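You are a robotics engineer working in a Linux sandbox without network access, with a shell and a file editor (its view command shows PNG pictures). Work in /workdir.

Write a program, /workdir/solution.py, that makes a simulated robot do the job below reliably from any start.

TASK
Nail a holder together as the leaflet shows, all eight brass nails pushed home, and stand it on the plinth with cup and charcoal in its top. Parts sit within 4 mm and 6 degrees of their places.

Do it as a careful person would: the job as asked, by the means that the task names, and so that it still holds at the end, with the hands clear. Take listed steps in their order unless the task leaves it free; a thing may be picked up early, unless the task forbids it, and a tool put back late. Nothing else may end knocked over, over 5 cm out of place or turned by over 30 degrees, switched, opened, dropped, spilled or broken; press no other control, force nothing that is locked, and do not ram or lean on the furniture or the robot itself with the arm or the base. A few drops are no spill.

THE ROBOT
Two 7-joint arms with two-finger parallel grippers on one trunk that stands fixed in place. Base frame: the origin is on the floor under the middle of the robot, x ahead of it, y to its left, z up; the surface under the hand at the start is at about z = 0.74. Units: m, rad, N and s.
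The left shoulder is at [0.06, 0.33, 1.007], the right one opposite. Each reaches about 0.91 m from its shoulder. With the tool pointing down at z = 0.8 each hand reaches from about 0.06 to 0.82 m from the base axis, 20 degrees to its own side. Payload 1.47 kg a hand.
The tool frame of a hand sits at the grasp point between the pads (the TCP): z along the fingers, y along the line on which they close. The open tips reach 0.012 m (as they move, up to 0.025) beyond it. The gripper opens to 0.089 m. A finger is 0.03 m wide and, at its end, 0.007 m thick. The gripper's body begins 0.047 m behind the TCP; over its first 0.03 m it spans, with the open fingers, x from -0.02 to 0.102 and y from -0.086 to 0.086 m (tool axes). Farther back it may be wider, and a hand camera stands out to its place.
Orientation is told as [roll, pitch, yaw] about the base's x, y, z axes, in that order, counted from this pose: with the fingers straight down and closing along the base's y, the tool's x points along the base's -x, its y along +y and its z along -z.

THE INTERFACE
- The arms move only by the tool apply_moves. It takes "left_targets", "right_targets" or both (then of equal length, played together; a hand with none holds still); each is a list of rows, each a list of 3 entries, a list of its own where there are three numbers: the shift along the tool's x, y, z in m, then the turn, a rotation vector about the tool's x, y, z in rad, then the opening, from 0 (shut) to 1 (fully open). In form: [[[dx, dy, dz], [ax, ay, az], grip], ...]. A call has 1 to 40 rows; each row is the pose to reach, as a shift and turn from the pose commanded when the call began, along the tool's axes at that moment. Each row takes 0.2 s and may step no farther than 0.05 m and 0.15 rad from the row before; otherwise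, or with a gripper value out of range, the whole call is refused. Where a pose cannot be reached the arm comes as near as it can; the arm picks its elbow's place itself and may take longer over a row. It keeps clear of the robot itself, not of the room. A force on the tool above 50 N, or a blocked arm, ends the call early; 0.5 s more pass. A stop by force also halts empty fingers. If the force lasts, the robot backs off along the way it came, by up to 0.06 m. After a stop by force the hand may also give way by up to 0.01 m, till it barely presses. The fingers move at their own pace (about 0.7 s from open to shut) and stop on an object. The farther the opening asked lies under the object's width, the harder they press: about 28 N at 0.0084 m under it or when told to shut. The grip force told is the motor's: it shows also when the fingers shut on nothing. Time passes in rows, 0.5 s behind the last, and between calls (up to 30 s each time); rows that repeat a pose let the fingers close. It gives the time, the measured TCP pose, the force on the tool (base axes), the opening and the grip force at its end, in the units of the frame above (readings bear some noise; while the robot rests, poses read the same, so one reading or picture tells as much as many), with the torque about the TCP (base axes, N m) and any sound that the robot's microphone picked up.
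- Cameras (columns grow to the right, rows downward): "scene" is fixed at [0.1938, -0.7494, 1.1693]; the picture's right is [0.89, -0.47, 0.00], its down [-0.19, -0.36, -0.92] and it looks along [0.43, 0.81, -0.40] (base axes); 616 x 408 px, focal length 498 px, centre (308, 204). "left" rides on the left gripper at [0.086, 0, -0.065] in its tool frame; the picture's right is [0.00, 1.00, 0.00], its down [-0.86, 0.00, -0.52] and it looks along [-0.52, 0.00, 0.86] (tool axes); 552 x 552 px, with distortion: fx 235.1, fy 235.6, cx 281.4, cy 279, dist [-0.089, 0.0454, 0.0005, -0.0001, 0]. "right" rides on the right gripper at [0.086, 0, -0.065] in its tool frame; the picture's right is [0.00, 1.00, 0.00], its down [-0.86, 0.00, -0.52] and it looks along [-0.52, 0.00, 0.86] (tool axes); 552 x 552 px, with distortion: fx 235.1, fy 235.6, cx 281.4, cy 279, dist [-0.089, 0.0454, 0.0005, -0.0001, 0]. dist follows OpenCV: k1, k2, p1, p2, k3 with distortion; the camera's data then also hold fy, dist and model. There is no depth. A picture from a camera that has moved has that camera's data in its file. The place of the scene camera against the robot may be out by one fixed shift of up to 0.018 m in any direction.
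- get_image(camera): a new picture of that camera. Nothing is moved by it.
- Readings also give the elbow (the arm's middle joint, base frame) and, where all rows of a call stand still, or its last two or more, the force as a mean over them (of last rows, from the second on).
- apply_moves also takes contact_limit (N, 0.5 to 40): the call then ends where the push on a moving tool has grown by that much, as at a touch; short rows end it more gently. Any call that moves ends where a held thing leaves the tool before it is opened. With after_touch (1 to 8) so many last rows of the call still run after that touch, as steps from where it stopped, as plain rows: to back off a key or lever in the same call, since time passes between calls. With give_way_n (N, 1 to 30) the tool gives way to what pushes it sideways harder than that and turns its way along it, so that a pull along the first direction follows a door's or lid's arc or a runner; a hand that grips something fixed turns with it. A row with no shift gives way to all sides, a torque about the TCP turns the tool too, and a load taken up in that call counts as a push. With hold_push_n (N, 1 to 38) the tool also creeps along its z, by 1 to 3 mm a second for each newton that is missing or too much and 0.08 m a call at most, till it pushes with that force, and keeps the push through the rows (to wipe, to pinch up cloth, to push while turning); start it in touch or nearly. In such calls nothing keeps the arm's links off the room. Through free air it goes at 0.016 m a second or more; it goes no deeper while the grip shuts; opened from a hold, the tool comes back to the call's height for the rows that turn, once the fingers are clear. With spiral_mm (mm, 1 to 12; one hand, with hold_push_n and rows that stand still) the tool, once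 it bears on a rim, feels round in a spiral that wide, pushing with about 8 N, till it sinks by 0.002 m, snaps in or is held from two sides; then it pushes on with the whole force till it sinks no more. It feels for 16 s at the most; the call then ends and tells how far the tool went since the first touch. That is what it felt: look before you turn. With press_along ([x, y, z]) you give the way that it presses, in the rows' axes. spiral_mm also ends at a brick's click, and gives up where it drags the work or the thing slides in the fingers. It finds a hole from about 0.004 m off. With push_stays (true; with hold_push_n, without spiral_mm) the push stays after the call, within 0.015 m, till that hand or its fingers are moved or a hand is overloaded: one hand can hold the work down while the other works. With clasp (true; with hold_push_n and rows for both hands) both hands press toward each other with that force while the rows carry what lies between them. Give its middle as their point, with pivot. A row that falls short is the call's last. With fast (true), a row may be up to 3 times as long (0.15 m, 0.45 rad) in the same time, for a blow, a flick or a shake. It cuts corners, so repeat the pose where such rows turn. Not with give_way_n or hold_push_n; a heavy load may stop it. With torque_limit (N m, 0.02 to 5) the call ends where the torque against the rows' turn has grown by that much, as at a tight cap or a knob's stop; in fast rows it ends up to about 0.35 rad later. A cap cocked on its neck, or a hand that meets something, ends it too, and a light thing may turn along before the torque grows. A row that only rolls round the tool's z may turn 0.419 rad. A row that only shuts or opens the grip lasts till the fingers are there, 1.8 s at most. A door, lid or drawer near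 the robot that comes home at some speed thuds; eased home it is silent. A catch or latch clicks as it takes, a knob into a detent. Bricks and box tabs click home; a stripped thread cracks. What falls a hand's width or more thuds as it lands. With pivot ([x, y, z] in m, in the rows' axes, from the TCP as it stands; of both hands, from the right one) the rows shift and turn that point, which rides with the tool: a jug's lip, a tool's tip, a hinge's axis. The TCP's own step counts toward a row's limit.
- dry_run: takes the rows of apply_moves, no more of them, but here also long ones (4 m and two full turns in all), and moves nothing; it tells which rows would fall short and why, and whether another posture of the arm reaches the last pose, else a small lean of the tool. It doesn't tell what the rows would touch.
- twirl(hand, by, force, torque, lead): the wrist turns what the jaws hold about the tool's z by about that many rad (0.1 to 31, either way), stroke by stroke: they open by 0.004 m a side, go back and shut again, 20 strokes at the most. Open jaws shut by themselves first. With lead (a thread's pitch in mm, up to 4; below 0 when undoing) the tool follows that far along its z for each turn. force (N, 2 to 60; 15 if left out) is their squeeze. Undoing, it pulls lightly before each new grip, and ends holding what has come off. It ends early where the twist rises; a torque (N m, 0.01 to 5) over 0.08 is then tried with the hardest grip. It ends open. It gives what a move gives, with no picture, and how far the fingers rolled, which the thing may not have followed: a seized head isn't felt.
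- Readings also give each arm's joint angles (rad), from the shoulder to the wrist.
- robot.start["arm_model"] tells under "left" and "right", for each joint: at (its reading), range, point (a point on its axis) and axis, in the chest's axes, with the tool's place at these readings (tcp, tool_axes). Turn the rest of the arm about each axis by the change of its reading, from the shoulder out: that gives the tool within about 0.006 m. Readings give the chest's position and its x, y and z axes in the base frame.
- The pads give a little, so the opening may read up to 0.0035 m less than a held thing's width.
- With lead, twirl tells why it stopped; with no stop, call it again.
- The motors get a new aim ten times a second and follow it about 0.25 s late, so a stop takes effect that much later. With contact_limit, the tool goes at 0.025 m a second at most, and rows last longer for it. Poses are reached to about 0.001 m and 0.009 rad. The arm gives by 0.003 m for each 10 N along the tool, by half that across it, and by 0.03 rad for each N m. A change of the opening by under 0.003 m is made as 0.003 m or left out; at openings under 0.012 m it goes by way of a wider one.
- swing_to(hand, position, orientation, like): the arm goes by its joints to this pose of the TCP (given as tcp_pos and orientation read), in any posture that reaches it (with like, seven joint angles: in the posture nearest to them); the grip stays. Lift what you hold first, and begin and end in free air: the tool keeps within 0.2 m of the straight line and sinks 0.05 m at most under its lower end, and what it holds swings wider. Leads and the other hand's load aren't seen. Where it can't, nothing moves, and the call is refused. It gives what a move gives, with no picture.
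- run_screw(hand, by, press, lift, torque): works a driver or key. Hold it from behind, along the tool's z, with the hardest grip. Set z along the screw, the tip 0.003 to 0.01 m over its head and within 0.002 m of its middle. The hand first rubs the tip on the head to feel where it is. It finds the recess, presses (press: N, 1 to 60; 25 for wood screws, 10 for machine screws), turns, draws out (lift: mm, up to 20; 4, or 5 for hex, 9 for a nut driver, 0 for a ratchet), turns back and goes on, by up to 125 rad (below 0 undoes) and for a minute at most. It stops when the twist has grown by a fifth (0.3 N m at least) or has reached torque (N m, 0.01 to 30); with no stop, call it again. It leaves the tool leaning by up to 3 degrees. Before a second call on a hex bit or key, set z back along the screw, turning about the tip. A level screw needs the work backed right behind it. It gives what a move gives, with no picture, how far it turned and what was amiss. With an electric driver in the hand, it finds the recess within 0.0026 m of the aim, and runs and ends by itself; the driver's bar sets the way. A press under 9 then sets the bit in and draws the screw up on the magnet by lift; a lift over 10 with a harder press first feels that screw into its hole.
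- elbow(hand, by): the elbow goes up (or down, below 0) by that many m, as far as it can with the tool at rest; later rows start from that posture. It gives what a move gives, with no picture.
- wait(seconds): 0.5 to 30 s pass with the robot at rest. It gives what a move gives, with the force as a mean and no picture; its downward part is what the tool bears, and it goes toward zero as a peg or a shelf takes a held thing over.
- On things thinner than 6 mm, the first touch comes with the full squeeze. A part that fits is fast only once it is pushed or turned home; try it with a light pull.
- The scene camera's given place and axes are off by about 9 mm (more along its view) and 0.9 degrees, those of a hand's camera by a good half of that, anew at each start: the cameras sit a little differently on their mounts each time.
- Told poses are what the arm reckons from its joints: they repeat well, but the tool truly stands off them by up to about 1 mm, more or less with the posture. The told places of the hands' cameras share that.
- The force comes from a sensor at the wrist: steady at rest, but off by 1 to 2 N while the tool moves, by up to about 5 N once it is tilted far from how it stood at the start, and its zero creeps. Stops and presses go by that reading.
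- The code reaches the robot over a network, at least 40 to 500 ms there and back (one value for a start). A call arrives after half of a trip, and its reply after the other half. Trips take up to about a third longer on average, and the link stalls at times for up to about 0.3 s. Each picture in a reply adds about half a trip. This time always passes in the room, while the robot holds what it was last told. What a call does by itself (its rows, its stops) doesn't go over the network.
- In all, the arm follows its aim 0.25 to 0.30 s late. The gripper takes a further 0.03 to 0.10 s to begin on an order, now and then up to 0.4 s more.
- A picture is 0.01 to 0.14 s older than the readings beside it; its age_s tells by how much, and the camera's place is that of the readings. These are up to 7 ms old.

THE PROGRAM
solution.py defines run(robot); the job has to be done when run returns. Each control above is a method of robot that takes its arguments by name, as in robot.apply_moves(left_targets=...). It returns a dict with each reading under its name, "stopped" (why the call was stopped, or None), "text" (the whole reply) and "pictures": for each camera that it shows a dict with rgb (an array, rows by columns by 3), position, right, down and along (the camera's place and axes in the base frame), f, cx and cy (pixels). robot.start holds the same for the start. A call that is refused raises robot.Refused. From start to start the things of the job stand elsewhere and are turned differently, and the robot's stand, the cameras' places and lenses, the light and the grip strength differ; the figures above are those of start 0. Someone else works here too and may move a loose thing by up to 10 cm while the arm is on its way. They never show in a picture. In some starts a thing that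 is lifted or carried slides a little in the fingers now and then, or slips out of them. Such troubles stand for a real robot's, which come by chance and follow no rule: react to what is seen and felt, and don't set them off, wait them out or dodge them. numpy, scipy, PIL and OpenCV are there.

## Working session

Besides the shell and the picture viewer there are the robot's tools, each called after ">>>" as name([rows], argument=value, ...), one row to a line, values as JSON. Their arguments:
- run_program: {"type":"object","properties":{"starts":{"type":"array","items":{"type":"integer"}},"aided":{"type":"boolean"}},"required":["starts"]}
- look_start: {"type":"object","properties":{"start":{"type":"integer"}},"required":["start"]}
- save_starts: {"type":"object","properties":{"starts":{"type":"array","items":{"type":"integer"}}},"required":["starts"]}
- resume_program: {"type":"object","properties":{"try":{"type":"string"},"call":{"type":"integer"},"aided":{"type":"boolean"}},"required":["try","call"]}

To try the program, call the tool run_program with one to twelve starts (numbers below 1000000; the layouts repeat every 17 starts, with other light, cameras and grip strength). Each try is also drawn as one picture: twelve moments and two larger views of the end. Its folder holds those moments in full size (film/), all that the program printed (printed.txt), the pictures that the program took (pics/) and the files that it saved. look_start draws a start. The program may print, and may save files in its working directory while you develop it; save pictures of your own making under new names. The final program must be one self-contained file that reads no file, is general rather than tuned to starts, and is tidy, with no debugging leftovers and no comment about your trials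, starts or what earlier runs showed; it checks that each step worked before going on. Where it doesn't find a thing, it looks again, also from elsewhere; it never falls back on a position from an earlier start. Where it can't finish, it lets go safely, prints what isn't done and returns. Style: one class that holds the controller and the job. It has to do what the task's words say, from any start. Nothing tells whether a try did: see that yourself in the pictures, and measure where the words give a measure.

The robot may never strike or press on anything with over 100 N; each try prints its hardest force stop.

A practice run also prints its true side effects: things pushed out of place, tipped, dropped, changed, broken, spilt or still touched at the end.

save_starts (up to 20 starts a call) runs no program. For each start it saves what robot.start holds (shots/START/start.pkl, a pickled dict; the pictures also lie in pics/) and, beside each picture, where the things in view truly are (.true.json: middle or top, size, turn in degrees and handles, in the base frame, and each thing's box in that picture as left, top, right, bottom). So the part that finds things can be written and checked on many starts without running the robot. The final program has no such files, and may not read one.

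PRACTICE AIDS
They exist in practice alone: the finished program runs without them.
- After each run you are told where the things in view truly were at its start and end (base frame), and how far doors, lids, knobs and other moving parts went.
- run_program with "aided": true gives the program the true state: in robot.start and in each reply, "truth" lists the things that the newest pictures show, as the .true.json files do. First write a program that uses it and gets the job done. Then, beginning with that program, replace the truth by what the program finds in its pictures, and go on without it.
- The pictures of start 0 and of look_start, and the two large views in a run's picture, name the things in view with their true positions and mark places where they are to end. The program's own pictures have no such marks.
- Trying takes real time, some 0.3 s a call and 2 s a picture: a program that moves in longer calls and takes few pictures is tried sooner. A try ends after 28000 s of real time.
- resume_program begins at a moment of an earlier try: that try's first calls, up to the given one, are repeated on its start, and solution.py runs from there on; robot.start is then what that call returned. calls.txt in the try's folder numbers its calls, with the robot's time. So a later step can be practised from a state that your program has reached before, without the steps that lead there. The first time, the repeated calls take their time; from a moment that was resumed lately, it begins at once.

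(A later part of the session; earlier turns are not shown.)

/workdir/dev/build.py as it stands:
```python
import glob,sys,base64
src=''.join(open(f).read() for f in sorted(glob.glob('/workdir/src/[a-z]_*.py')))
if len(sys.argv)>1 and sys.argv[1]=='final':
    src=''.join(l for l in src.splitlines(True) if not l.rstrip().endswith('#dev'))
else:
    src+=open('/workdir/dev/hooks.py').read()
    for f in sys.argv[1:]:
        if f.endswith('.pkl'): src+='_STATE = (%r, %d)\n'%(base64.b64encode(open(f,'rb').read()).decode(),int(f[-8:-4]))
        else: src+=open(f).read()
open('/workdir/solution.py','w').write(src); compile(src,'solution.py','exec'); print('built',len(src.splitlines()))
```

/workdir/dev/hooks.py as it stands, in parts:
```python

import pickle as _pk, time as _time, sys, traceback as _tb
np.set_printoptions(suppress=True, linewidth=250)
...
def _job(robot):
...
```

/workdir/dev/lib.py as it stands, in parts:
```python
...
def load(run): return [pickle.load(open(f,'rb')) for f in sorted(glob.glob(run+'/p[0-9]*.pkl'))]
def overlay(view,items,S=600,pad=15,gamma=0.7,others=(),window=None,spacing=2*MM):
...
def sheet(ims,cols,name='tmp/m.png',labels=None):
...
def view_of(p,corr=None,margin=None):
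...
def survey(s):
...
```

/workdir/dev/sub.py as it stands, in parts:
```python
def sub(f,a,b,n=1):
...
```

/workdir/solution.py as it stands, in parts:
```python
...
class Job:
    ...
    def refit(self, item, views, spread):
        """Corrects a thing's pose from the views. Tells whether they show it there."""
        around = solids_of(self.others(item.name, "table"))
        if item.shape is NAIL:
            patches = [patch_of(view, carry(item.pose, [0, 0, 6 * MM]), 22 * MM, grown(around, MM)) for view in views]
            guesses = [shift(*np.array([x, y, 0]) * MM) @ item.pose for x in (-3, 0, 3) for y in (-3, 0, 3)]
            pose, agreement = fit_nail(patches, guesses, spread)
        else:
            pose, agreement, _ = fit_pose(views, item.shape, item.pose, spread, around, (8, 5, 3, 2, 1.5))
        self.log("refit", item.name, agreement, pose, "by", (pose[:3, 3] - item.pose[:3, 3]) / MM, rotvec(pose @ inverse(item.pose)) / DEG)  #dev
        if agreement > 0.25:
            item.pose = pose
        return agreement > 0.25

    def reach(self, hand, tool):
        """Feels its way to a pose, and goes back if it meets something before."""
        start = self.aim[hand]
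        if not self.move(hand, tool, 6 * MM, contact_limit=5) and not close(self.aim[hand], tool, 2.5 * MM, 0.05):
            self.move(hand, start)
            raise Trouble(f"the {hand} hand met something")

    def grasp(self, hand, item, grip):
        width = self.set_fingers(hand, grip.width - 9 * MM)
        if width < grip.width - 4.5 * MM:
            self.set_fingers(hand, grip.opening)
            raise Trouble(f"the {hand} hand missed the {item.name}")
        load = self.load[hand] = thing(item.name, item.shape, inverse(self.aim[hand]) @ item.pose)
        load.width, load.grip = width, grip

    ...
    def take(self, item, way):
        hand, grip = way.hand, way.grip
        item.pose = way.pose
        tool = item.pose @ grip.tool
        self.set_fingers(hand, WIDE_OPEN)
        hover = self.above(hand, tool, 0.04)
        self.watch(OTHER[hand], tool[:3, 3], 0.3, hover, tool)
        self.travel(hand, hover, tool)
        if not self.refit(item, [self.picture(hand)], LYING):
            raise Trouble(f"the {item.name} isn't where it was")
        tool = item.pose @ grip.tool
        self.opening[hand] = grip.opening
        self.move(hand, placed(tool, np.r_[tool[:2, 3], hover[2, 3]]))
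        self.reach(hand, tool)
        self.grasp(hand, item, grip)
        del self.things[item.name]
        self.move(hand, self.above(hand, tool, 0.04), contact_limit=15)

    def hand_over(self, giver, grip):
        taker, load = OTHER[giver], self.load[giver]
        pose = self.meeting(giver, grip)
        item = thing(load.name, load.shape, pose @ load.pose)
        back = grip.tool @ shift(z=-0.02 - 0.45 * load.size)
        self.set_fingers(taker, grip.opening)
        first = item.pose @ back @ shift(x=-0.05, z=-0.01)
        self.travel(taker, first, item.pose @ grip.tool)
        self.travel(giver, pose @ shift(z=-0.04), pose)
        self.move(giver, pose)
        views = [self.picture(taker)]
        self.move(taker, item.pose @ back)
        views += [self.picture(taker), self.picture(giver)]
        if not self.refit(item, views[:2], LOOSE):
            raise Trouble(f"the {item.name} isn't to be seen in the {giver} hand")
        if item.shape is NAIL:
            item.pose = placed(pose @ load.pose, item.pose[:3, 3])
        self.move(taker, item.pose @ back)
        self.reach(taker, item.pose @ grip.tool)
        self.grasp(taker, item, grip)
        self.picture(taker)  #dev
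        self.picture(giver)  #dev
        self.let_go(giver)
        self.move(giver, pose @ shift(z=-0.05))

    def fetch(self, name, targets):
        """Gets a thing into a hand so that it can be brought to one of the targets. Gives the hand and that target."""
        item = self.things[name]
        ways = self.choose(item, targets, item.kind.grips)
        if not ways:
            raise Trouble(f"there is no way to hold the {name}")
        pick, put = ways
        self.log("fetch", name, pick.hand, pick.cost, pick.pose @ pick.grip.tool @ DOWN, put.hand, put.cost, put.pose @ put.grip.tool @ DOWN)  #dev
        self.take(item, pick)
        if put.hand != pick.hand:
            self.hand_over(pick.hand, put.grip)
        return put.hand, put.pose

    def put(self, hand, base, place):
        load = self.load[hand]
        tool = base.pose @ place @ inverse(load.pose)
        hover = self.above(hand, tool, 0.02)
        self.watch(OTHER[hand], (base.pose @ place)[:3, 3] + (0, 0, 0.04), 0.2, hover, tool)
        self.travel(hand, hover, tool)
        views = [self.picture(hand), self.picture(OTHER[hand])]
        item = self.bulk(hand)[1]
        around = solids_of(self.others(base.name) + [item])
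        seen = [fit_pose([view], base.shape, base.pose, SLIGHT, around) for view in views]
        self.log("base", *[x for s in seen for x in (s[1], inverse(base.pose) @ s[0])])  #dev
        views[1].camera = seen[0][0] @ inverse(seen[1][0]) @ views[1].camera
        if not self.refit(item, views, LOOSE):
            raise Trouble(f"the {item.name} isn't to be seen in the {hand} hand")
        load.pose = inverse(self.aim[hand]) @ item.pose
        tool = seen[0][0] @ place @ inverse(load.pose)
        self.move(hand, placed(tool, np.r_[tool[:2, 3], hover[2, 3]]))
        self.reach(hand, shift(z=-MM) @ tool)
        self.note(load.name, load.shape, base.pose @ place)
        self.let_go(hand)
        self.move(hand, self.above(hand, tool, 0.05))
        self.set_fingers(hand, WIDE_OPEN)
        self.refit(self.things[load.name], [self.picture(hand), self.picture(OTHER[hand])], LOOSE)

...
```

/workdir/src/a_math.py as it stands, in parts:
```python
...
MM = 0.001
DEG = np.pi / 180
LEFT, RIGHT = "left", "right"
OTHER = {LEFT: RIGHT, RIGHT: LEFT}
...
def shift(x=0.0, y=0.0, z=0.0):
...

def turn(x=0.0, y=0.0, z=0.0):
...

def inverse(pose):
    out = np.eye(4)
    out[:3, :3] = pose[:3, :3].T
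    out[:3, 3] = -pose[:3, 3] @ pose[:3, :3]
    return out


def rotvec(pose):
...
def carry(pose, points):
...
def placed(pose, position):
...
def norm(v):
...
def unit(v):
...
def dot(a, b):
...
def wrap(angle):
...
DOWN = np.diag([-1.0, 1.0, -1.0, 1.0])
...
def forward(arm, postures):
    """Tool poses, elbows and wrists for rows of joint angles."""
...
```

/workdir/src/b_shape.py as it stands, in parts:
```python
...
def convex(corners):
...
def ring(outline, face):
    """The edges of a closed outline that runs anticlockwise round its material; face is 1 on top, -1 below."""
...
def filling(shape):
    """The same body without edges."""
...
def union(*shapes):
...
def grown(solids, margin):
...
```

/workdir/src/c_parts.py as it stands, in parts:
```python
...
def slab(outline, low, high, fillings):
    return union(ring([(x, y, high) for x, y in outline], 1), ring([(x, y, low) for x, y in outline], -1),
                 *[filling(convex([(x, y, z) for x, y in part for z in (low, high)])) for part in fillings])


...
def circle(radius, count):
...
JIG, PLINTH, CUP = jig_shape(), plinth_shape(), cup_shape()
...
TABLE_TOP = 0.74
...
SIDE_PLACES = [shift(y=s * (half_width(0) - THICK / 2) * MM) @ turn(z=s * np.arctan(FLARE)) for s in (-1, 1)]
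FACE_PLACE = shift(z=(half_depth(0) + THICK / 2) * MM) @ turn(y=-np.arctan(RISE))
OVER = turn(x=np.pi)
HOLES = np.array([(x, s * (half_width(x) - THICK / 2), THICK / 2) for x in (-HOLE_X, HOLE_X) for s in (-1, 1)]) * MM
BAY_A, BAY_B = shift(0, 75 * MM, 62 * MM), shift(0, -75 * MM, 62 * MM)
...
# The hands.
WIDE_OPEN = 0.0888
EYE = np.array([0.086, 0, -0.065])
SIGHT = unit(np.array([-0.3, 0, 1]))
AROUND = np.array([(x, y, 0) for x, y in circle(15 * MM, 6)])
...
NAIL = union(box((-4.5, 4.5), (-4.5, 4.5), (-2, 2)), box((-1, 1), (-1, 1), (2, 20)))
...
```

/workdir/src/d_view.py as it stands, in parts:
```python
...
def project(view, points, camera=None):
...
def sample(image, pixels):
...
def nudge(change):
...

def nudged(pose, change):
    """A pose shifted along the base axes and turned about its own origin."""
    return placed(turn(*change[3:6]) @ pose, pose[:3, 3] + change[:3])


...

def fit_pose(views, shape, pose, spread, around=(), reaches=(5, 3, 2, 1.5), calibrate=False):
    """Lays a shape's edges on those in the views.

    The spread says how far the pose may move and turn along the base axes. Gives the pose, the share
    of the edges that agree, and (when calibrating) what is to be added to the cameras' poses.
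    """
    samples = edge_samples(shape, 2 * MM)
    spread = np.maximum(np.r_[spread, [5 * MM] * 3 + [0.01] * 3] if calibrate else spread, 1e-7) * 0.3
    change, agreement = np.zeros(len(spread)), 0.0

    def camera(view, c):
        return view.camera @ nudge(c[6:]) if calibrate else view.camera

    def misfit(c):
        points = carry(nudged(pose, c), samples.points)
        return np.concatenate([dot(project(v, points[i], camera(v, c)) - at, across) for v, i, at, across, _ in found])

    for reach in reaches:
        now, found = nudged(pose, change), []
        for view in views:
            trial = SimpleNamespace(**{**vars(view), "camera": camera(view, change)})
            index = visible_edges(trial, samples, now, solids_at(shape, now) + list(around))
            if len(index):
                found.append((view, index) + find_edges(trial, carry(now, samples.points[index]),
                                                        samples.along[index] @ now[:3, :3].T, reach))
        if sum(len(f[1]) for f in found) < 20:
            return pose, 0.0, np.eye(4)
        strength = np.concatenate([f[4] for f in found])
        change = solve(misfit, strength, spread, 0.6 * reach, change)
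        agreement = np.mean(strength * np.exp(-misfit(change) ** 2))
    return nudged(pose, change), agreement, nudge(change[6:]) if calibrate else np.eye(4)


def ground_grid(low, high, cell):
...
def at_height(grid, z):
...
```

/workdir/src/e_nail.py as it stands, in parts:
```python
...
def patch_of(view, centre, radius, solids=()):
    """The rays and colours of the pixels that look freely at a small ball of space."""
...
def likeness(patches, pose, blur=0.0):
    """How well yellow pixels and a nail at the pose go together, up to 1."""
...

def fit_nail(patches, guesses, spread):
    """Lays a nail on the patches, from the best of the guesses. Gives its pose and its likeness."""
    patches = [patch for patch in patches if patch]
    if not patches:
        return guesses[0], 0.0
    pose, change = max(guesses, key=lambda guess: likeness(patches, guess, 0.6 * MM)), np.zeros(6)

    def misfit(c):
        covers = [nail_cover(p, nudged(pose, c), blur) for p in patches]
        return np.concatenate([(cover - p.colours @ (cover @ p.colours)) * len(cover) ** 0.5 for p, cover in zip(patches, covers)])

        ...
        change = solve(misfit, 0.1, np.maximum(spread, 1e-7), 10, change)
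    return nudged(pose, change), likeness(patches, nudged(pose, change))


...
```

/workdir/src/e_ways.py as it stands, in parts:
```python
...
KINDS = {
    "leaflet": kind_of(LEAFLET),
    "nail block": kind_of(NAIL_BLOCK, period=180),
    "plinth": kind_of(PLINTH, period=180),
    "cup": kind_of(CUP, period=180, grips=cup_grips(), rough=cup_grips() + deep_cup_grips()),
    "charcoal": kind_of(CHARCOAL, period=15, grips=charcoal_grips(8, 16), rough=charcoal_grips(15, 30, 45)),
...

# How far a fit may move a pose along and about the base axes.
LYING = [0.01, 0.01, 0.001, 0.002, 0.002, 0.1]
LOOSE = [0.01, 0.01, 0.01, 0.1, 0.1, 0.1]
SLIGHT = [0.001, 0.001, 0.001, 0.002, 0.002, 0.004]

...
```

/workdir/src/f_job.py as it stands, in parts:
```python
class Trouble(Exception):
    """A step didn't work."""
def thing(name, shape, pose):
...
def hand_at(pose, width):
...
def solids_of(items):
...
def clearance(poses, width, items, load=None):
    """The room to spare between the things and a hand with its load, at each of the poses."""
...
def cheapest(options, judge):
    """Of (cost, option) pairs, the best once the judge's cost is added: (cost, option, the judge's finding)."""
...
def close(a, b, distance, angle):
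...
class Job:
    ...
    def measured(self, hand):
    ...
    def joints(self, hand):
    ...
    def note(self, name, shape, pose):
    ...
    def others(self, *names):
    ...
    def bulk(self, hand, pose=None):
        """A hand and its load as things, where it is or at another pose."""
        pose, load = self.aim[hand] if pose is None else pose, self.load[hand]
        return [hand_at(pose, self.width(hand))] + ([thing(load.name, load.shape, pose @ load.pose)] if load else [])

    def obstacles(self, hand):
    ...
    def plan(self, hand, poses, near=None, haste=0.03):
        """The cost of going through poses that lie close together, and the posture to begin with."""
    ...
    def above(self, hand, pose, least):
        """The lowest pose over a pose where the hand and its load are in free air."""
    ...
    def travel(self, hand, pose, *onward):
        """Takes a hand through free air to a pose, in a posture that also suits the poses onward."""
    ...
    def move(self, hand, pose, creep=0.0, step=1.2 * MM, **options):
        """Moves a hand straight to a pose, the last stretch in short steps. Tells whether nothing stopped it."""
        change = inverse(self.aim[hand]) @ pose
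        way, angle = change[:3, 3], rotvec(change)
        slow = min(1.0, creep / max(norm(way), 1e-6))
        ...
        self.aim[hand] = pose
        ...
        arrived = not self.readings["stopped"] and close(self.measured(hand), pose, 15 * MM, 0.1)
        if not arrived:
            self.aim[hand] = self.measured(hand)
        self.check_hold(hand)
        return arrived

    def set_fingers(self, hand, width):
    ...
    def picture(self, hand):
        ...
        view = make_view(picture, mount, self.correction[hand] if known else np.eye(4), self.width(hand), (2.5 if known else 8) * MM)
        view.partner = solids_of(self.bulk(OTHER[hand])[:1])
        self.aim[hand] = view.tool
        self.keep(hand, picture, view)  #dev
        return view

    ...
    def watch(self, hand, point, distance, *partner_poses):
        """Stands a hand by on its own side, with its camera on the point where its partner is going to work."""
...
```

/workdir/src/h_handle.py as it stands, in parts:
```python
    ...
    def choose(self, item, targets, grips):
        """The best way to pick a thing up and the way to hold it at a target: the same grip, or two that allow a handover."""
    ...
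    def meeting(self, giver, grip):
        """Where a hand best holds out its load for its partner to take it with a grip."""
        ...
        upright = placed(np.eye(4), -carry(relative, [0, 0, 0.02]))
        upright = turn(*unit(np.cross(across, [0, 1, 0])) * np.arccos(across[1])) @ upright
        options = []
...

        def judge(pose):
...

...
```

View /workdir/runs/009_start9/film.png

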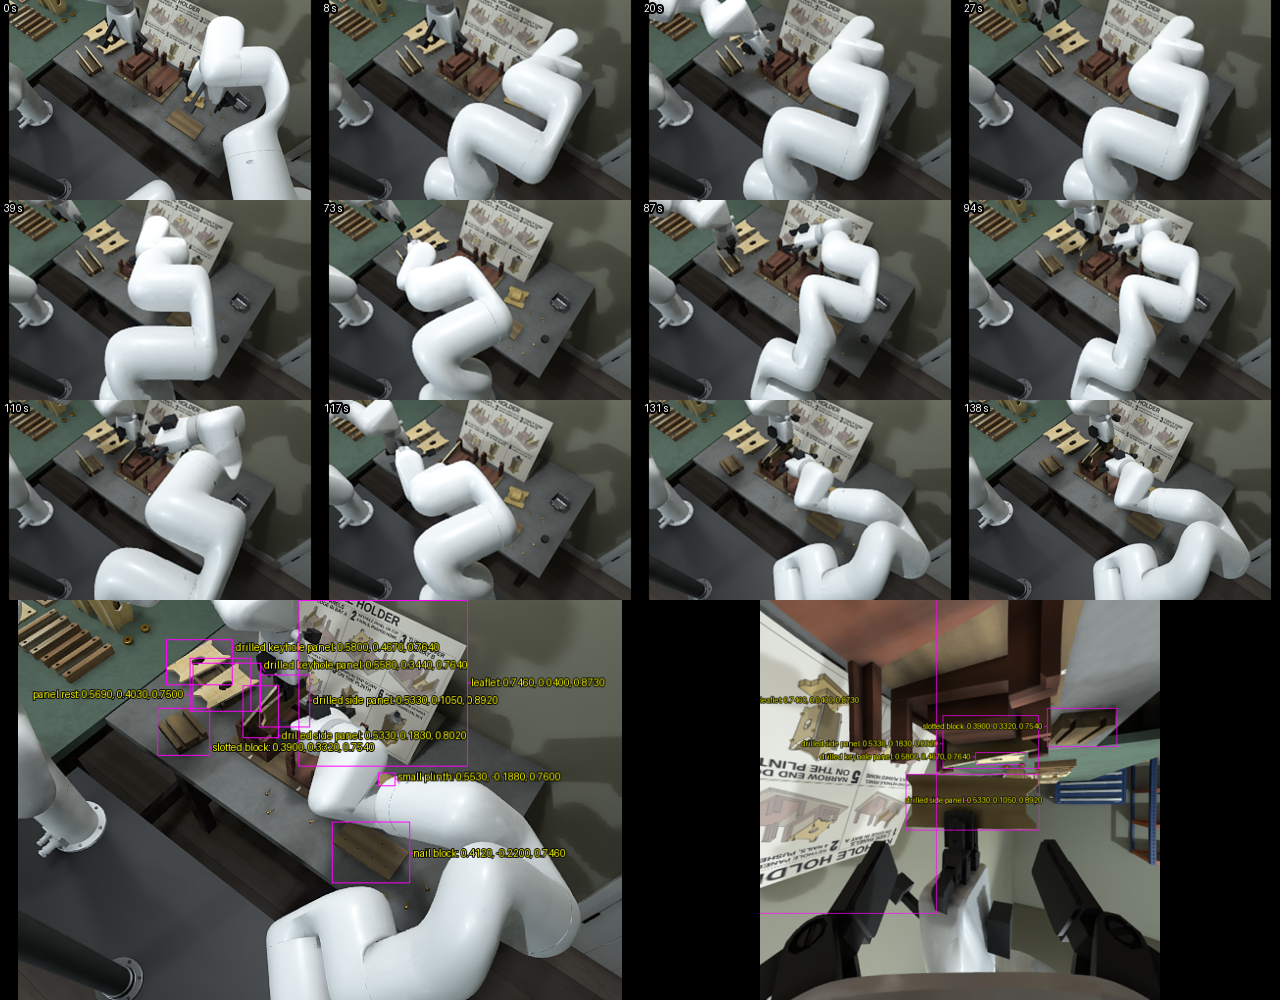

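```bash
cd /workdir && grep -h stopped runs/009_start9/log.txt | cut -c100-; cat > dev/ov.py <<'E'
exec(open('/workdir/dev/lib.py').read())
# ov.py run cols size idx[:name,name][@u,v,h] ...   overlays what the program believed
def shape_of(n):
    k=KINDS.get(n.rstrip(' 0123456789')); return k.shape if k else {'jig':JIG}.get(n)
run=sorted(glob.glob('/workdir/runs/'+sys.argv[1]))[-1]; ims=[]; lab=[]
for a in sys.argv[4:]:
    win=None
    if '@' in a: a,w=a.split('@'); win=w
    i,_,names=a.partition(':'); p=pickle.load(open('%s/p%03d.pkl'%(run,int(i)),'rb')); v=view_of(p)
    T=dict(p['things']); T.update({l[0]:p['aim'][h]@l[1] for h,l in p['load'].items() if l})
    items=[(shape_of(n),q) for n,q in T.items() if names and any(n.startswith(x) for x in names.split(',')) and shape_of(n)]
    if win and win[0] in 'lr':
        c=carry(p['aim'][LEFT if win[0]=='l' else RIGHT],[0,0,0.028]); win=[*project(v,c),float(win[1:])*MM/norm(c-v.camera[:3,3])*v.focal[0]]
    elif win: win=list(map(float,win.split(',')))
    ims.append(overlay(v,items,int(sys.argv[3]),window=win,gamma=float(os.environ.get('G',0.8)))); lab.append(i+' '+p['cam'][0]+' '+p['name'])
sheet(ims,int(sys.argv[2]),labels=lab)
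E
python3 dev/ov.py 009_start9 2 760 19:side,jig@276,276,276 20:side,jig@276,276,276 19:side@281,260,130 1@150,350,90
```

```text
.8 stopped in row 3 (left hand): the force on the tool changed by as much as was asked; the commanded pose now lies on the row's line, as far along as the tool got
```

View /workdir/tmp/m.png

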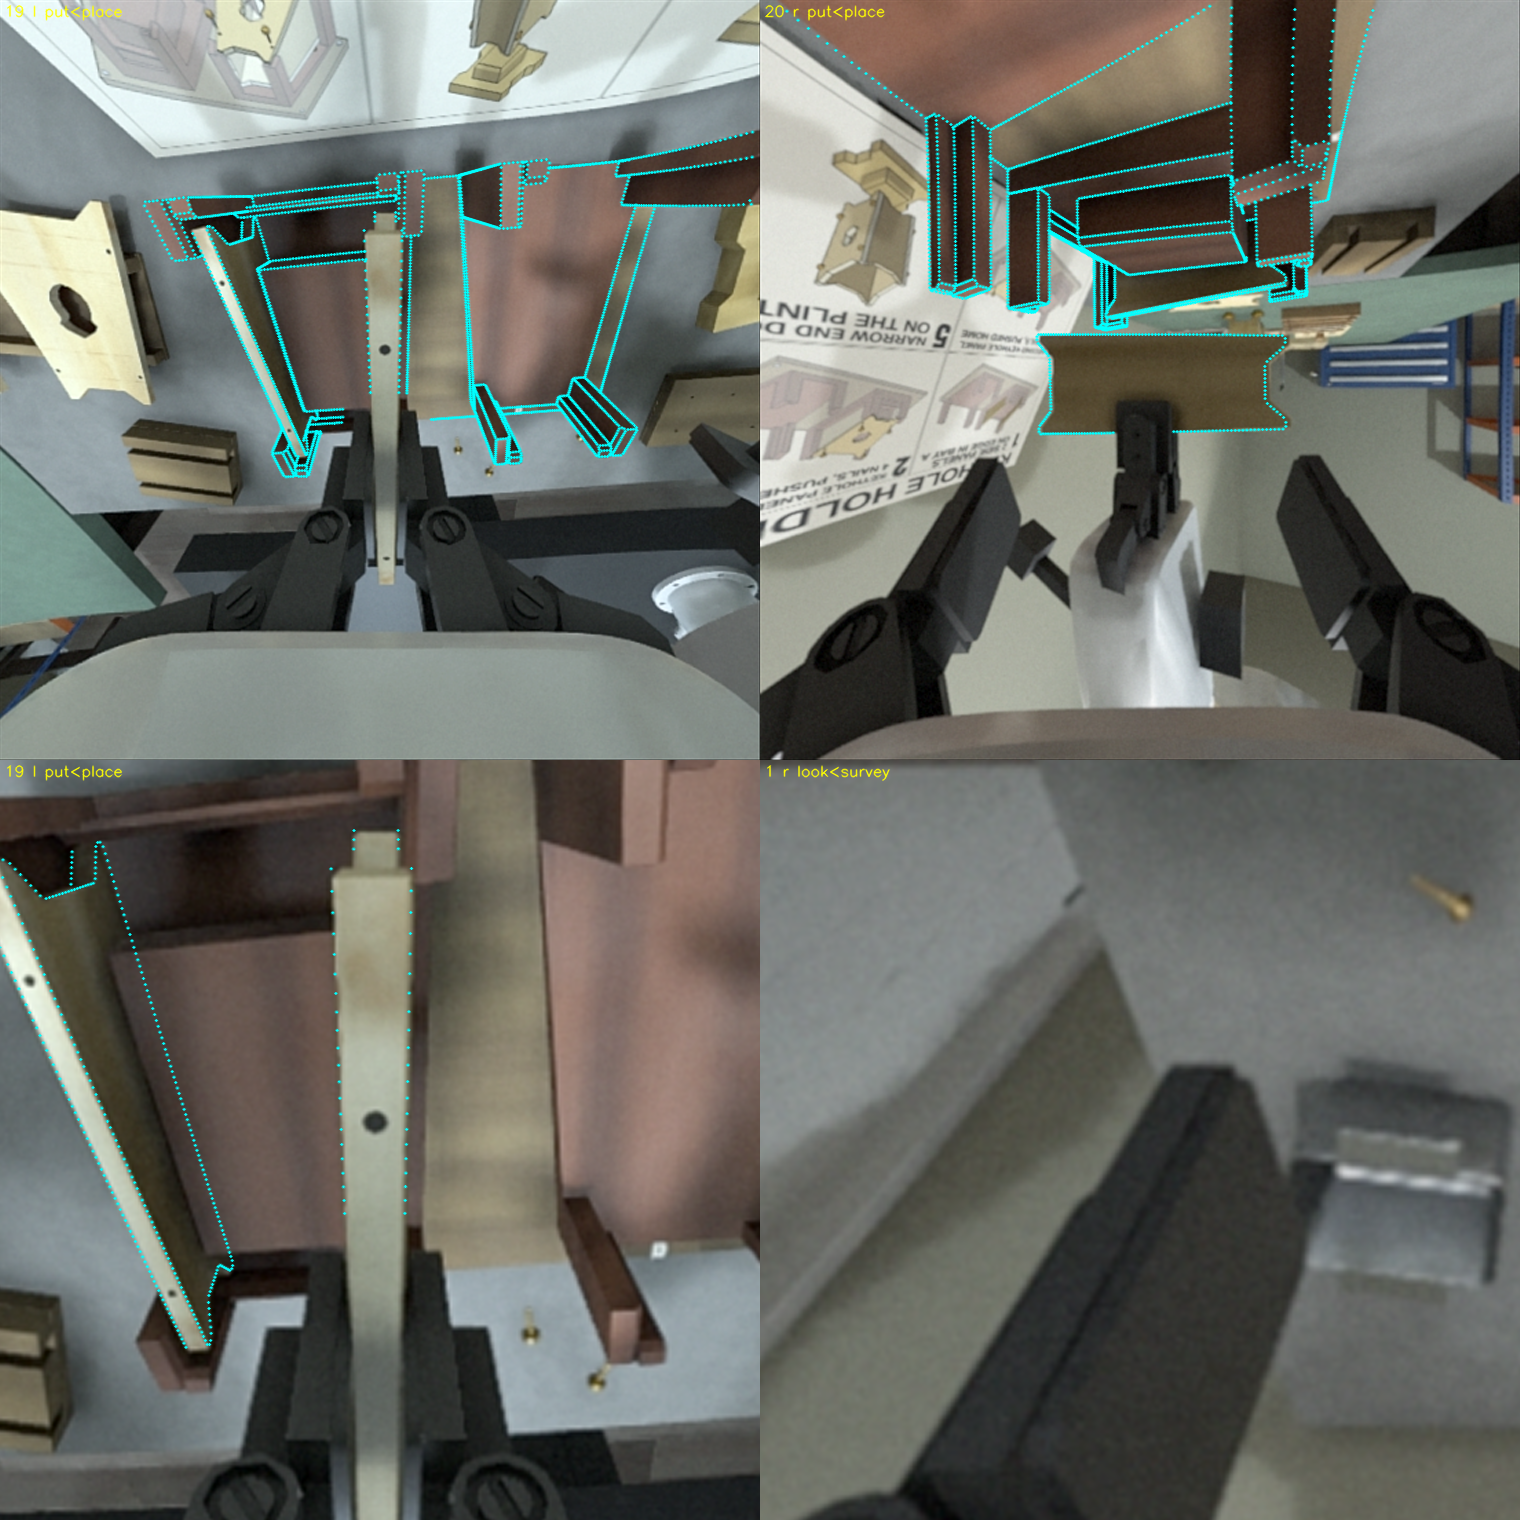

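```bash
cd /workdir && python3 - <<'E'
exec(open('/workdir/dev/sub.py').read())
sub('dev/hooks.py',"import pickle as _pk,","import warnings; warnings.simplefilter('ignore')\nimport pickle as _pk,")
sub('dev/hooks.py',"*extra)","*[e.replace('the force on the tool changed by as much as was asked; the commanded pose now lies on the row\\'s line, as far along as the tool got', 'CONTACT') for e in extra])")
# corner edges of slabs
sub('src/c_parts.py','''    return union(ring([(x, y, high) for x, y in outline], 1), ring([(x, y, low) for x, y in outline], -1),
                 *[filling(convex([(x, y, z) for x, y in part for z in (low, high)])) for part in fillings])
''','''    top, bottom = ring([(x, y, high) for x, y in outline], 1), ring([(x, y, low) for x, y in outline], -1)
    faces = np.stack([top.faces[:, 0], np.roll(top.faces[:, 0], 1, 0)], 1)
    sharp = np.flatnonzero(dot(faces[:, 0], faces[:, 1]) < 0.9)
    uprights = SimpleNamespace(corners=np.vstack([top.corners, bottom.corners]), edges=np.c_[sharp, sharp + len(outline)],
                               faces=faces[sharp], solids=[])
    return union(top, bottom, uprights, *[filling(convex([(x, y, z) for x, y in part for z in (low, high)])) for part in fillings])
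''')
# frames for fits
sub('src/d_view.py','''def nudged(pose, change):
    """A pose shifted along the base axes and turned about its own origin."""
    return placed(turn(*change[3:6]) @ pose, pose[:3, 3] + change[:3])
''','''def nudged(pose, change, frame=None):
    """A pose shifted along a frame's axes and turned about them; without one, the base axes at the pose's own origin."""
    frame = shift(*pose[:3, 3]) if frame is None else frame
    return frame @ nudge(change) @ inverse(frame) @ pose
''')
sub('src/d_view.py',"reaches=(5, 3, 2, 1.5), calibrate=False):","reaches=(5, 3, 2, 1.5), frame=None, calibrate=False):")
sub('src/d_view.py',"may move and turn along the base axes.","may move and turn in the frame.")
sub('src/d_view.py',"carry(nudged(pose, c), samples.points)","carry(nudged(pose, c, frame), samples.points)")
sub('src/d_view.py',"now, found = nudged(pose, change), []","now, found = nudged(pose, change, frame), []")
sub('src/d_view.py',"    return nudged(pose, change), agreement,","    return nudged(pose, change, frame), agreement,")
sub('src/e_nail.py',"def fit_nail(patches, guesses, spread):","def fit_nail(patches, guesses, spread, frame=None):")
sub('src/e_nail.py',"nudged(pose, c), blur)","nudged(pose, c, frame), blur)")
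sub('src/e_nail.py',"    return nudged(pose, change), likeness(patches, nudged(pose, change))","    pose = nudged(pose, change, frame)\n    return pose, likeness(patches, pose)")
sub('src/f_job.py',"        self.aim[hand] = view.tool\n","")
sub('src/f_job.py',"solids_of(self.bulk(OTHER[hand])[:1])","solids_of([hand_at(self.measured(OTHER[hand]), self.width(OTHER[hand]))])")
sub('src/f_job.py','''        """A hand and its load as things, where it is or at another pose."""
        pose, load = self.aim[hand] if pose is None else pose, self.load[hand]
        return [hand_at(pose, self.width(hand))] + ([thing(load.name, load.shape, pose @ load.pose)] if load else [])
''','''        """A hand, its load and its forearm as things, where they are or at another pose."""
        posture = self.joints(hand) if pose is None else self.plan(hand, [pose])[1]
        pose, load = self.aim[hand] if pose is None else pose, self.load[hand]
        items = [hand_at(pose, self.width(hand))] + ([thing(load.name, load.shape, pose @ load.pose)] if load else [])
        if posture is not None:
            _, (elbow,), (wrist,) = forward(self.arm[hand], posture)
            items.append(thing("forearm", FOREARM, placed(turn_between([0, 0, 1], unit(elbow - wrist)), wrist)))
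        return items
''')
sub('src/a_math.py','''def inverse(pose):''','''def turn_between(a, b):
    return turn(*unit(np.cross(a, b)) * np.arccos(np.clip(np.dot(a, b), -1, 1)))


def inverse(pose):''')
sub('src/h_handle.py',"turn(*unit(np.cross(across, [0, 1, 0])) * np.arccos(across[1]))","turn_between(across, [0, 1, 0])")
sub('src/c_parts.py',"WIDE_OPEN = 0.0888\n","WIDE_OPEN = 0.0888\nFOREARM = convex([(x, y, z) for x, y in circle(55, 8) for z in (-35, 380)])\n")
sub('src/f_job.py','''        if not arrived:
            self.aim[hand] = self.measured(hand)
''','''        if not arrived:
            got = np.clip((inverse(start) @ self.measured(hand))[:3, 3] @ way / max(way @ way, 1e-12), 0, 1)
            on_line = start @ nudge(got * np.r_[way, angle])
            self.aim[hand] = on_line if close(on_line, self.measured(hand), 3 * MM, 0.03) else self.measured(hand)
''')
sub('src/f_job.py',"        change = inverse(self.aim[hand]) @ pose\n","        start = self.aim[hand]\n        change = inverse(start) @ pose\n")
open('/workdir/src/f_job.py','a').write('''
    def make_way(self, hand, *partner_poses):
        """Takes a hand to its own side, if it is near where its partner is going to work."""
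        def in_the_way(pose=None):
            room = clearance([self.aim[hand] if pose is None else pose], self.width(hand), avoid, self.load[hand])[0]
            return min(room, clearance(partner_poses, WIDE_OPEN, self.bulk(hand, pose)).min()) < 0.06

        avoid = [item for pose in partner_poses for item in self.bulk(OTHER[hand], pose)]
        if in_the_way():
            side = np.sign(self.arm[hand].point[0, 1])
            options = [(4 * y, shift(x, side * y, TABLE_TOP + z) @ turn(z=yaw * DEG) @ DOWN) for yaw in range(0, 360, 45)
                       for x, y, z in ((0.42, 0.17, 0.22), (0.42, 0.3, 0.22), (0.4, 0.45, 0.25), (0.33, 0.58, 0.27))]
            cost, pose, _ = cheapest(options, lambda pose: (
                np.inf if in_the_way(pose) or self.room(hand, [pose])[0] < 0.02 else self.plan(hand, [pose], haste=0.2)[0], None))
            if cost < np.inf:
                self.travel(hand, pose)
''')
sub('src/e_ways.py',"# How far a fit may move a pose along and about the base axes.","# How far a fit may move a pose along and about the base axes, or for a held thing the tool's axes.")
sub('src/e_ways.py',"SLIGHT = [","PINCHED = [0.01, 0, 0.01, 0, 0.1, 0]\nSPANNED = [0.01, 0.0002, 0.01, 0.002, 0.1, 0.1]\nSLIGHT = [")
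open('/workdir/src/e_nail.py','a').write('''

def hole_in(view, mouth):
    """Where a view shows a hole on the surface of a mouth's pose, and how dark it is."""
    grid = at_height(ground_grid((-8 * MM, -8 * MM), (8 * MM, 8 * MM), 0.1 * MM), 0)
    light = sample(view.tone, project(view, carry(mouth, grid)))[..., :2].mean(-1)
    dark = cv2.morphologyEx(light, cv2.MORPH_BLACKHAT, cv2.getStructuringElement(cv2.MORPH_ELLIPSE, (47, 47)))
    dark = np.where(norm(grid) < 4 * MM, cv2.GaussianBlur(dark, (0, 0), 7), 0)
    return carry(mouth, grid.reshape(-1, 3)[dark.argmax()]), dark.max() / light.max()
''')
E
cat > src/i_carry.py <<'E'

    # Taking, passing and putting

    def refit(self, item, views, spread, frame=None):
        """Corrects a thing's pose from the views. Tells whether they show it there."""
        around = solids_of(self.others(item.name, "table"))
        if item.shape is NAIL:
            patches = [patch_of(view, carry(item.pose, [0, 0, 6 * MM]), 22 * MM, grown(around, MM)) for view in views]
            guesses = [shift(x * MM, y * MM) @ item.pose for x in (-3, 0, 3) for y in (-3, 0, 3)]
            pose, agreement = fit_nail(patches, guesses, spread, frame)
        else:
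            guesses = [nudged(item.pose, [x * MM, 0, 0, 0, 0, 0], item.pose if frame is None else frame) for x in (0, -8, 8)]
            pose, agreement, _ = max((fit_pose(views, item.shape, guess, spread, around, (8, 5, 3, 2, 1.5), frame) for guess in guesses),
                                     key=lambda fit: fit[1])
        self.log("refit", item.name, agreement, pose, "by", (pose[:3, 3] - item.pose[:3, 3]) / MM, rotvec(pose @ inverse(item.pose)) / DEG)  #dev
        if agreement > 0.25:
            item.pose = pose
        return agreement > 0.25

    def held(self, hand):
        load = self.load[hand]
        return thing(load.name, load.shape, self.measured(hand) @ load.pose)

    def steer(self, hand, pose, **options):
        """Moves to a pose nearby, making up for how far the hand now stands off its aim."""
        return self.move(hand, self.aim[hand] @ inverse(self.measured(hand)) @ pose, **options)

    def reach(self, hand, tool, force=5):
        """Feels its way to a pose, and goes back if it meets something before."""
        start = self.aim[hand]
        if not self.move(hand, tool, 6 * MM, contact_limit=force) and not close(self.aim[hand], tool, 2.5 * MM, 0.05):
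            self.move(hand, start)
            raise Trouble(f"the {hand} hand met something")

    def grasp(self, hand, item, grip):
        width = self.set_fingers(hand, grip.width - 9 * MM)
        if width < grip.width - 4.5 * MM:
            self.set_fingers(hand, grip.opening)
            raise Trouble(f"the {hand} hand missed the {item.name}")
        pose = inverse(self.measured(hand)) @ item.pose @ grip.tool
        load = self.load[hand] = thing(item.name, item.shape, shift(pose[0, 3], 0, pose[2, 3]) @ inverse(grip.tool))
        load.width, load.grip = width, grip

    def let_go(self, hand):
        load, self.load[hand] = self.load[hand], None
        self.set_fingers(hand, load.grip.opening)

    def take(self, item, way):
        hand, grip = way.hand, way.grip
        item.pose = way.pose
        tool = item.pose @ grip.tool
        self.set_fingers(hand, WIDE_OPEN)
        hover = self.above(hand, tool, 0.04)
        self.make_way(OTHER[hand], hover, tool)
        self.travel(hand, hover, tool)
        if not self.refit(item, [self.picture(hand)], LYING):
            raise Trouble(f"the {item.name} isn't where it was")
        tool = item.pose @ grip.tool
        self.opening[hand] = grip.opening
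        self.move(hand, placed(tool, np.r_[tool[:2, 3], hover[2, 3]]))
        self.reach(hand, tool)
        self.grasp(hand, item, grip)
        del self.things[item.name]
        self.move(hand, self.above(hand, tool, 0.04), contact_limit=15)

    def hand_over(self, giver, grip):
        taker, load = OTHER[giver], self.load[giver]
        pose = self.meeting(giver, grip)
        back = grip.tool @ shift(z=-0.02 - 0.45 * load.size)
        self.set_fingers(taker, grip.opening)
        first = pose @ load.pose @ back @ shift(x=-0.05, z=-0.01)
        self.make_way(giver, first)
        self.travel(taker, first, pose @ load.pose @ grip.tool)
        self.travel(giver, pose, pose @ shift(z=-0.05))
        item = self.held(giver)
        views = [self.picture(taker)]
        self.move(taker, item.pose @ back)
        views += [self.picture(taker), self.picture(giver)]
        if not self.refit(item, views[:2], LOOSE):
            raise Trouble(f"the {item.name} isn't to be seen in the {giver} hand")
        if item.shape is NAIL:
            item.pose = placed(pose @ load.pose, item.pose[:3, 3])
        self.move(taker, item.pose @ back)
        self.reach(taker, item.pose @ grip.tool)
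        self.grasp(taker, item, grip)
        self.picture(taker)  #dev
        self.picture(giver)  #dev
        self.let_go(giver)
        self.move(giver, pose @ shift(z=-0.05))

    def fetch(self, name, targets):
        """Gets a thing into a hand so that it can be brought to one of the targets. Gives the hand and that target."""
        item = self.things[name]
        ways = self.choose(item, targets, item.kind.grips)
        if not ways:
            raise Trouble(f"there is no way to hold the {name}")
        pick, put = ways
        self.log("fetch", name, pick.hand, pick.cost, pick.pose @ pick.grip.tool @ DOWN, put.hand, put.cost, put.pose @ put.grip.tool @ DOWN)  #dev
        self.take(item, pick)
        if put.hand != pick.hand:
            self.hand_over(pick.hand, put.grip)
        return put.hand, put.pose

    def put(self, hand, base, place):
        load = self.load[hand]
        tool = base.pose @ place @ inverse(load.pose)
        hover = self.above(hand, tool, 0.02)
        self.watch(OTHER[hand], (base.pose @ place)[:3, 3] + (0, 0, 0.04), 0.2, hover, tool)
        self.travel(hand, hover, tool)
        views = [self.picture(hand), self.picture(OTHER[hand])]
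        item = self.held(hand)
        around = solids_of(self.others(base.name) + [item])
        seen = [fit_pose([view], base.shape, base.pose, SLIGHT, around) for view in views]
        self.log("base", *[x for s in seen for x in (s[1], inverse(base.pose) @ s[0])])  #dev
        views[1].camera = seen[0][0] @ inverse(seen[1][0]) @ views[1].camera
        if not self.refit(item, views, PINCHED if load.width < 0.02 else SPANNED, self.measured(hand) @ shift(z=0.012)):
            raise Trouble(f"the {item.name} isn't to be seen in the {hand} hand")
        load.pose = inverse(self.measured(hand)) @ item.pose
        tool = seen[0][0] @ place @ inverse(load.pose)
        self.move(hand, placed(tool, np.r_[tool[:2, 3], hover[2, 3] - 5 * MM]))
        self.reach(hand, shift(z=-MM) @ self.aim[hand] @ inverse(self.measured(hand)) @ tool, 12)
        self.note(load.name, load.shape, base.pose @ place)
        self.let_go(hand)
        self.move(hand, self.above(hand, tool, 0.05))
        self.set_fingers(hand, WIDE_OPEN)
        self.refit(self.things[load.name], [self.picture(hand), self.picture(OTHER[hand])], LOOSE)

    def place(self, name, base, places):
        base = self.things[base]
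        hand, target = self.fetch(name, [(0, base.pose @ place) for place in places])
        self.put(hand, base, inverse(base.pose) @ target)
E
cat > dev/x_a.py <<'E'
def run(robot):
    self=_job(robot)
    try:
        self.survey(); self.save('surveyed')
        for n,place in enumerate(SIDE_PLACES[::-1]):
            self.place('side panel %d'%(n+1),'jig',[BAY_A@place]); self.save('side')
        self.place('keyhole panel 1','jig',[BAY_A@FACE_PLACE]); self.save('face')
        mouth=self.things['jig'].pose@BAY_A@FACE_PLACE@shift(*HOLES[0])@OVER
        name=min((n for n in self.things if n[:5]=='nail ' and n[5].isdigit()),key=lambda n:norm(self.things[n].pose[:2,3]-(0.52,-0.3)))
        hand,target=self.fetch(name,[(abs(wrap(y*DEG-90*DEG)),mouth@turn(z=y*DEG)@shift(z=-6*MM)) for y in range(0,360,30)])
        self.save('handed')
        load=self.load[hand]; tool=target@inverse(load.pose); hover=tool@shift(z=-22*MM)
        self.watch(OTHER[hand],mouth[:3,3],0.12,hover,tool)
        self.travel(hand,shift(z=0.02)@hover,tool); self.move(hand,hover)
        views=[self.picture(hand),self.picture(OTHER[hand])]
        self.save('over hole')
    except Exception: print(_tb.format_exc()[-400:])
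    print('real',round(_time.time()-_T0))
E
python3 dev/build.py dev/x_a.py
```

```text
built 1503
```

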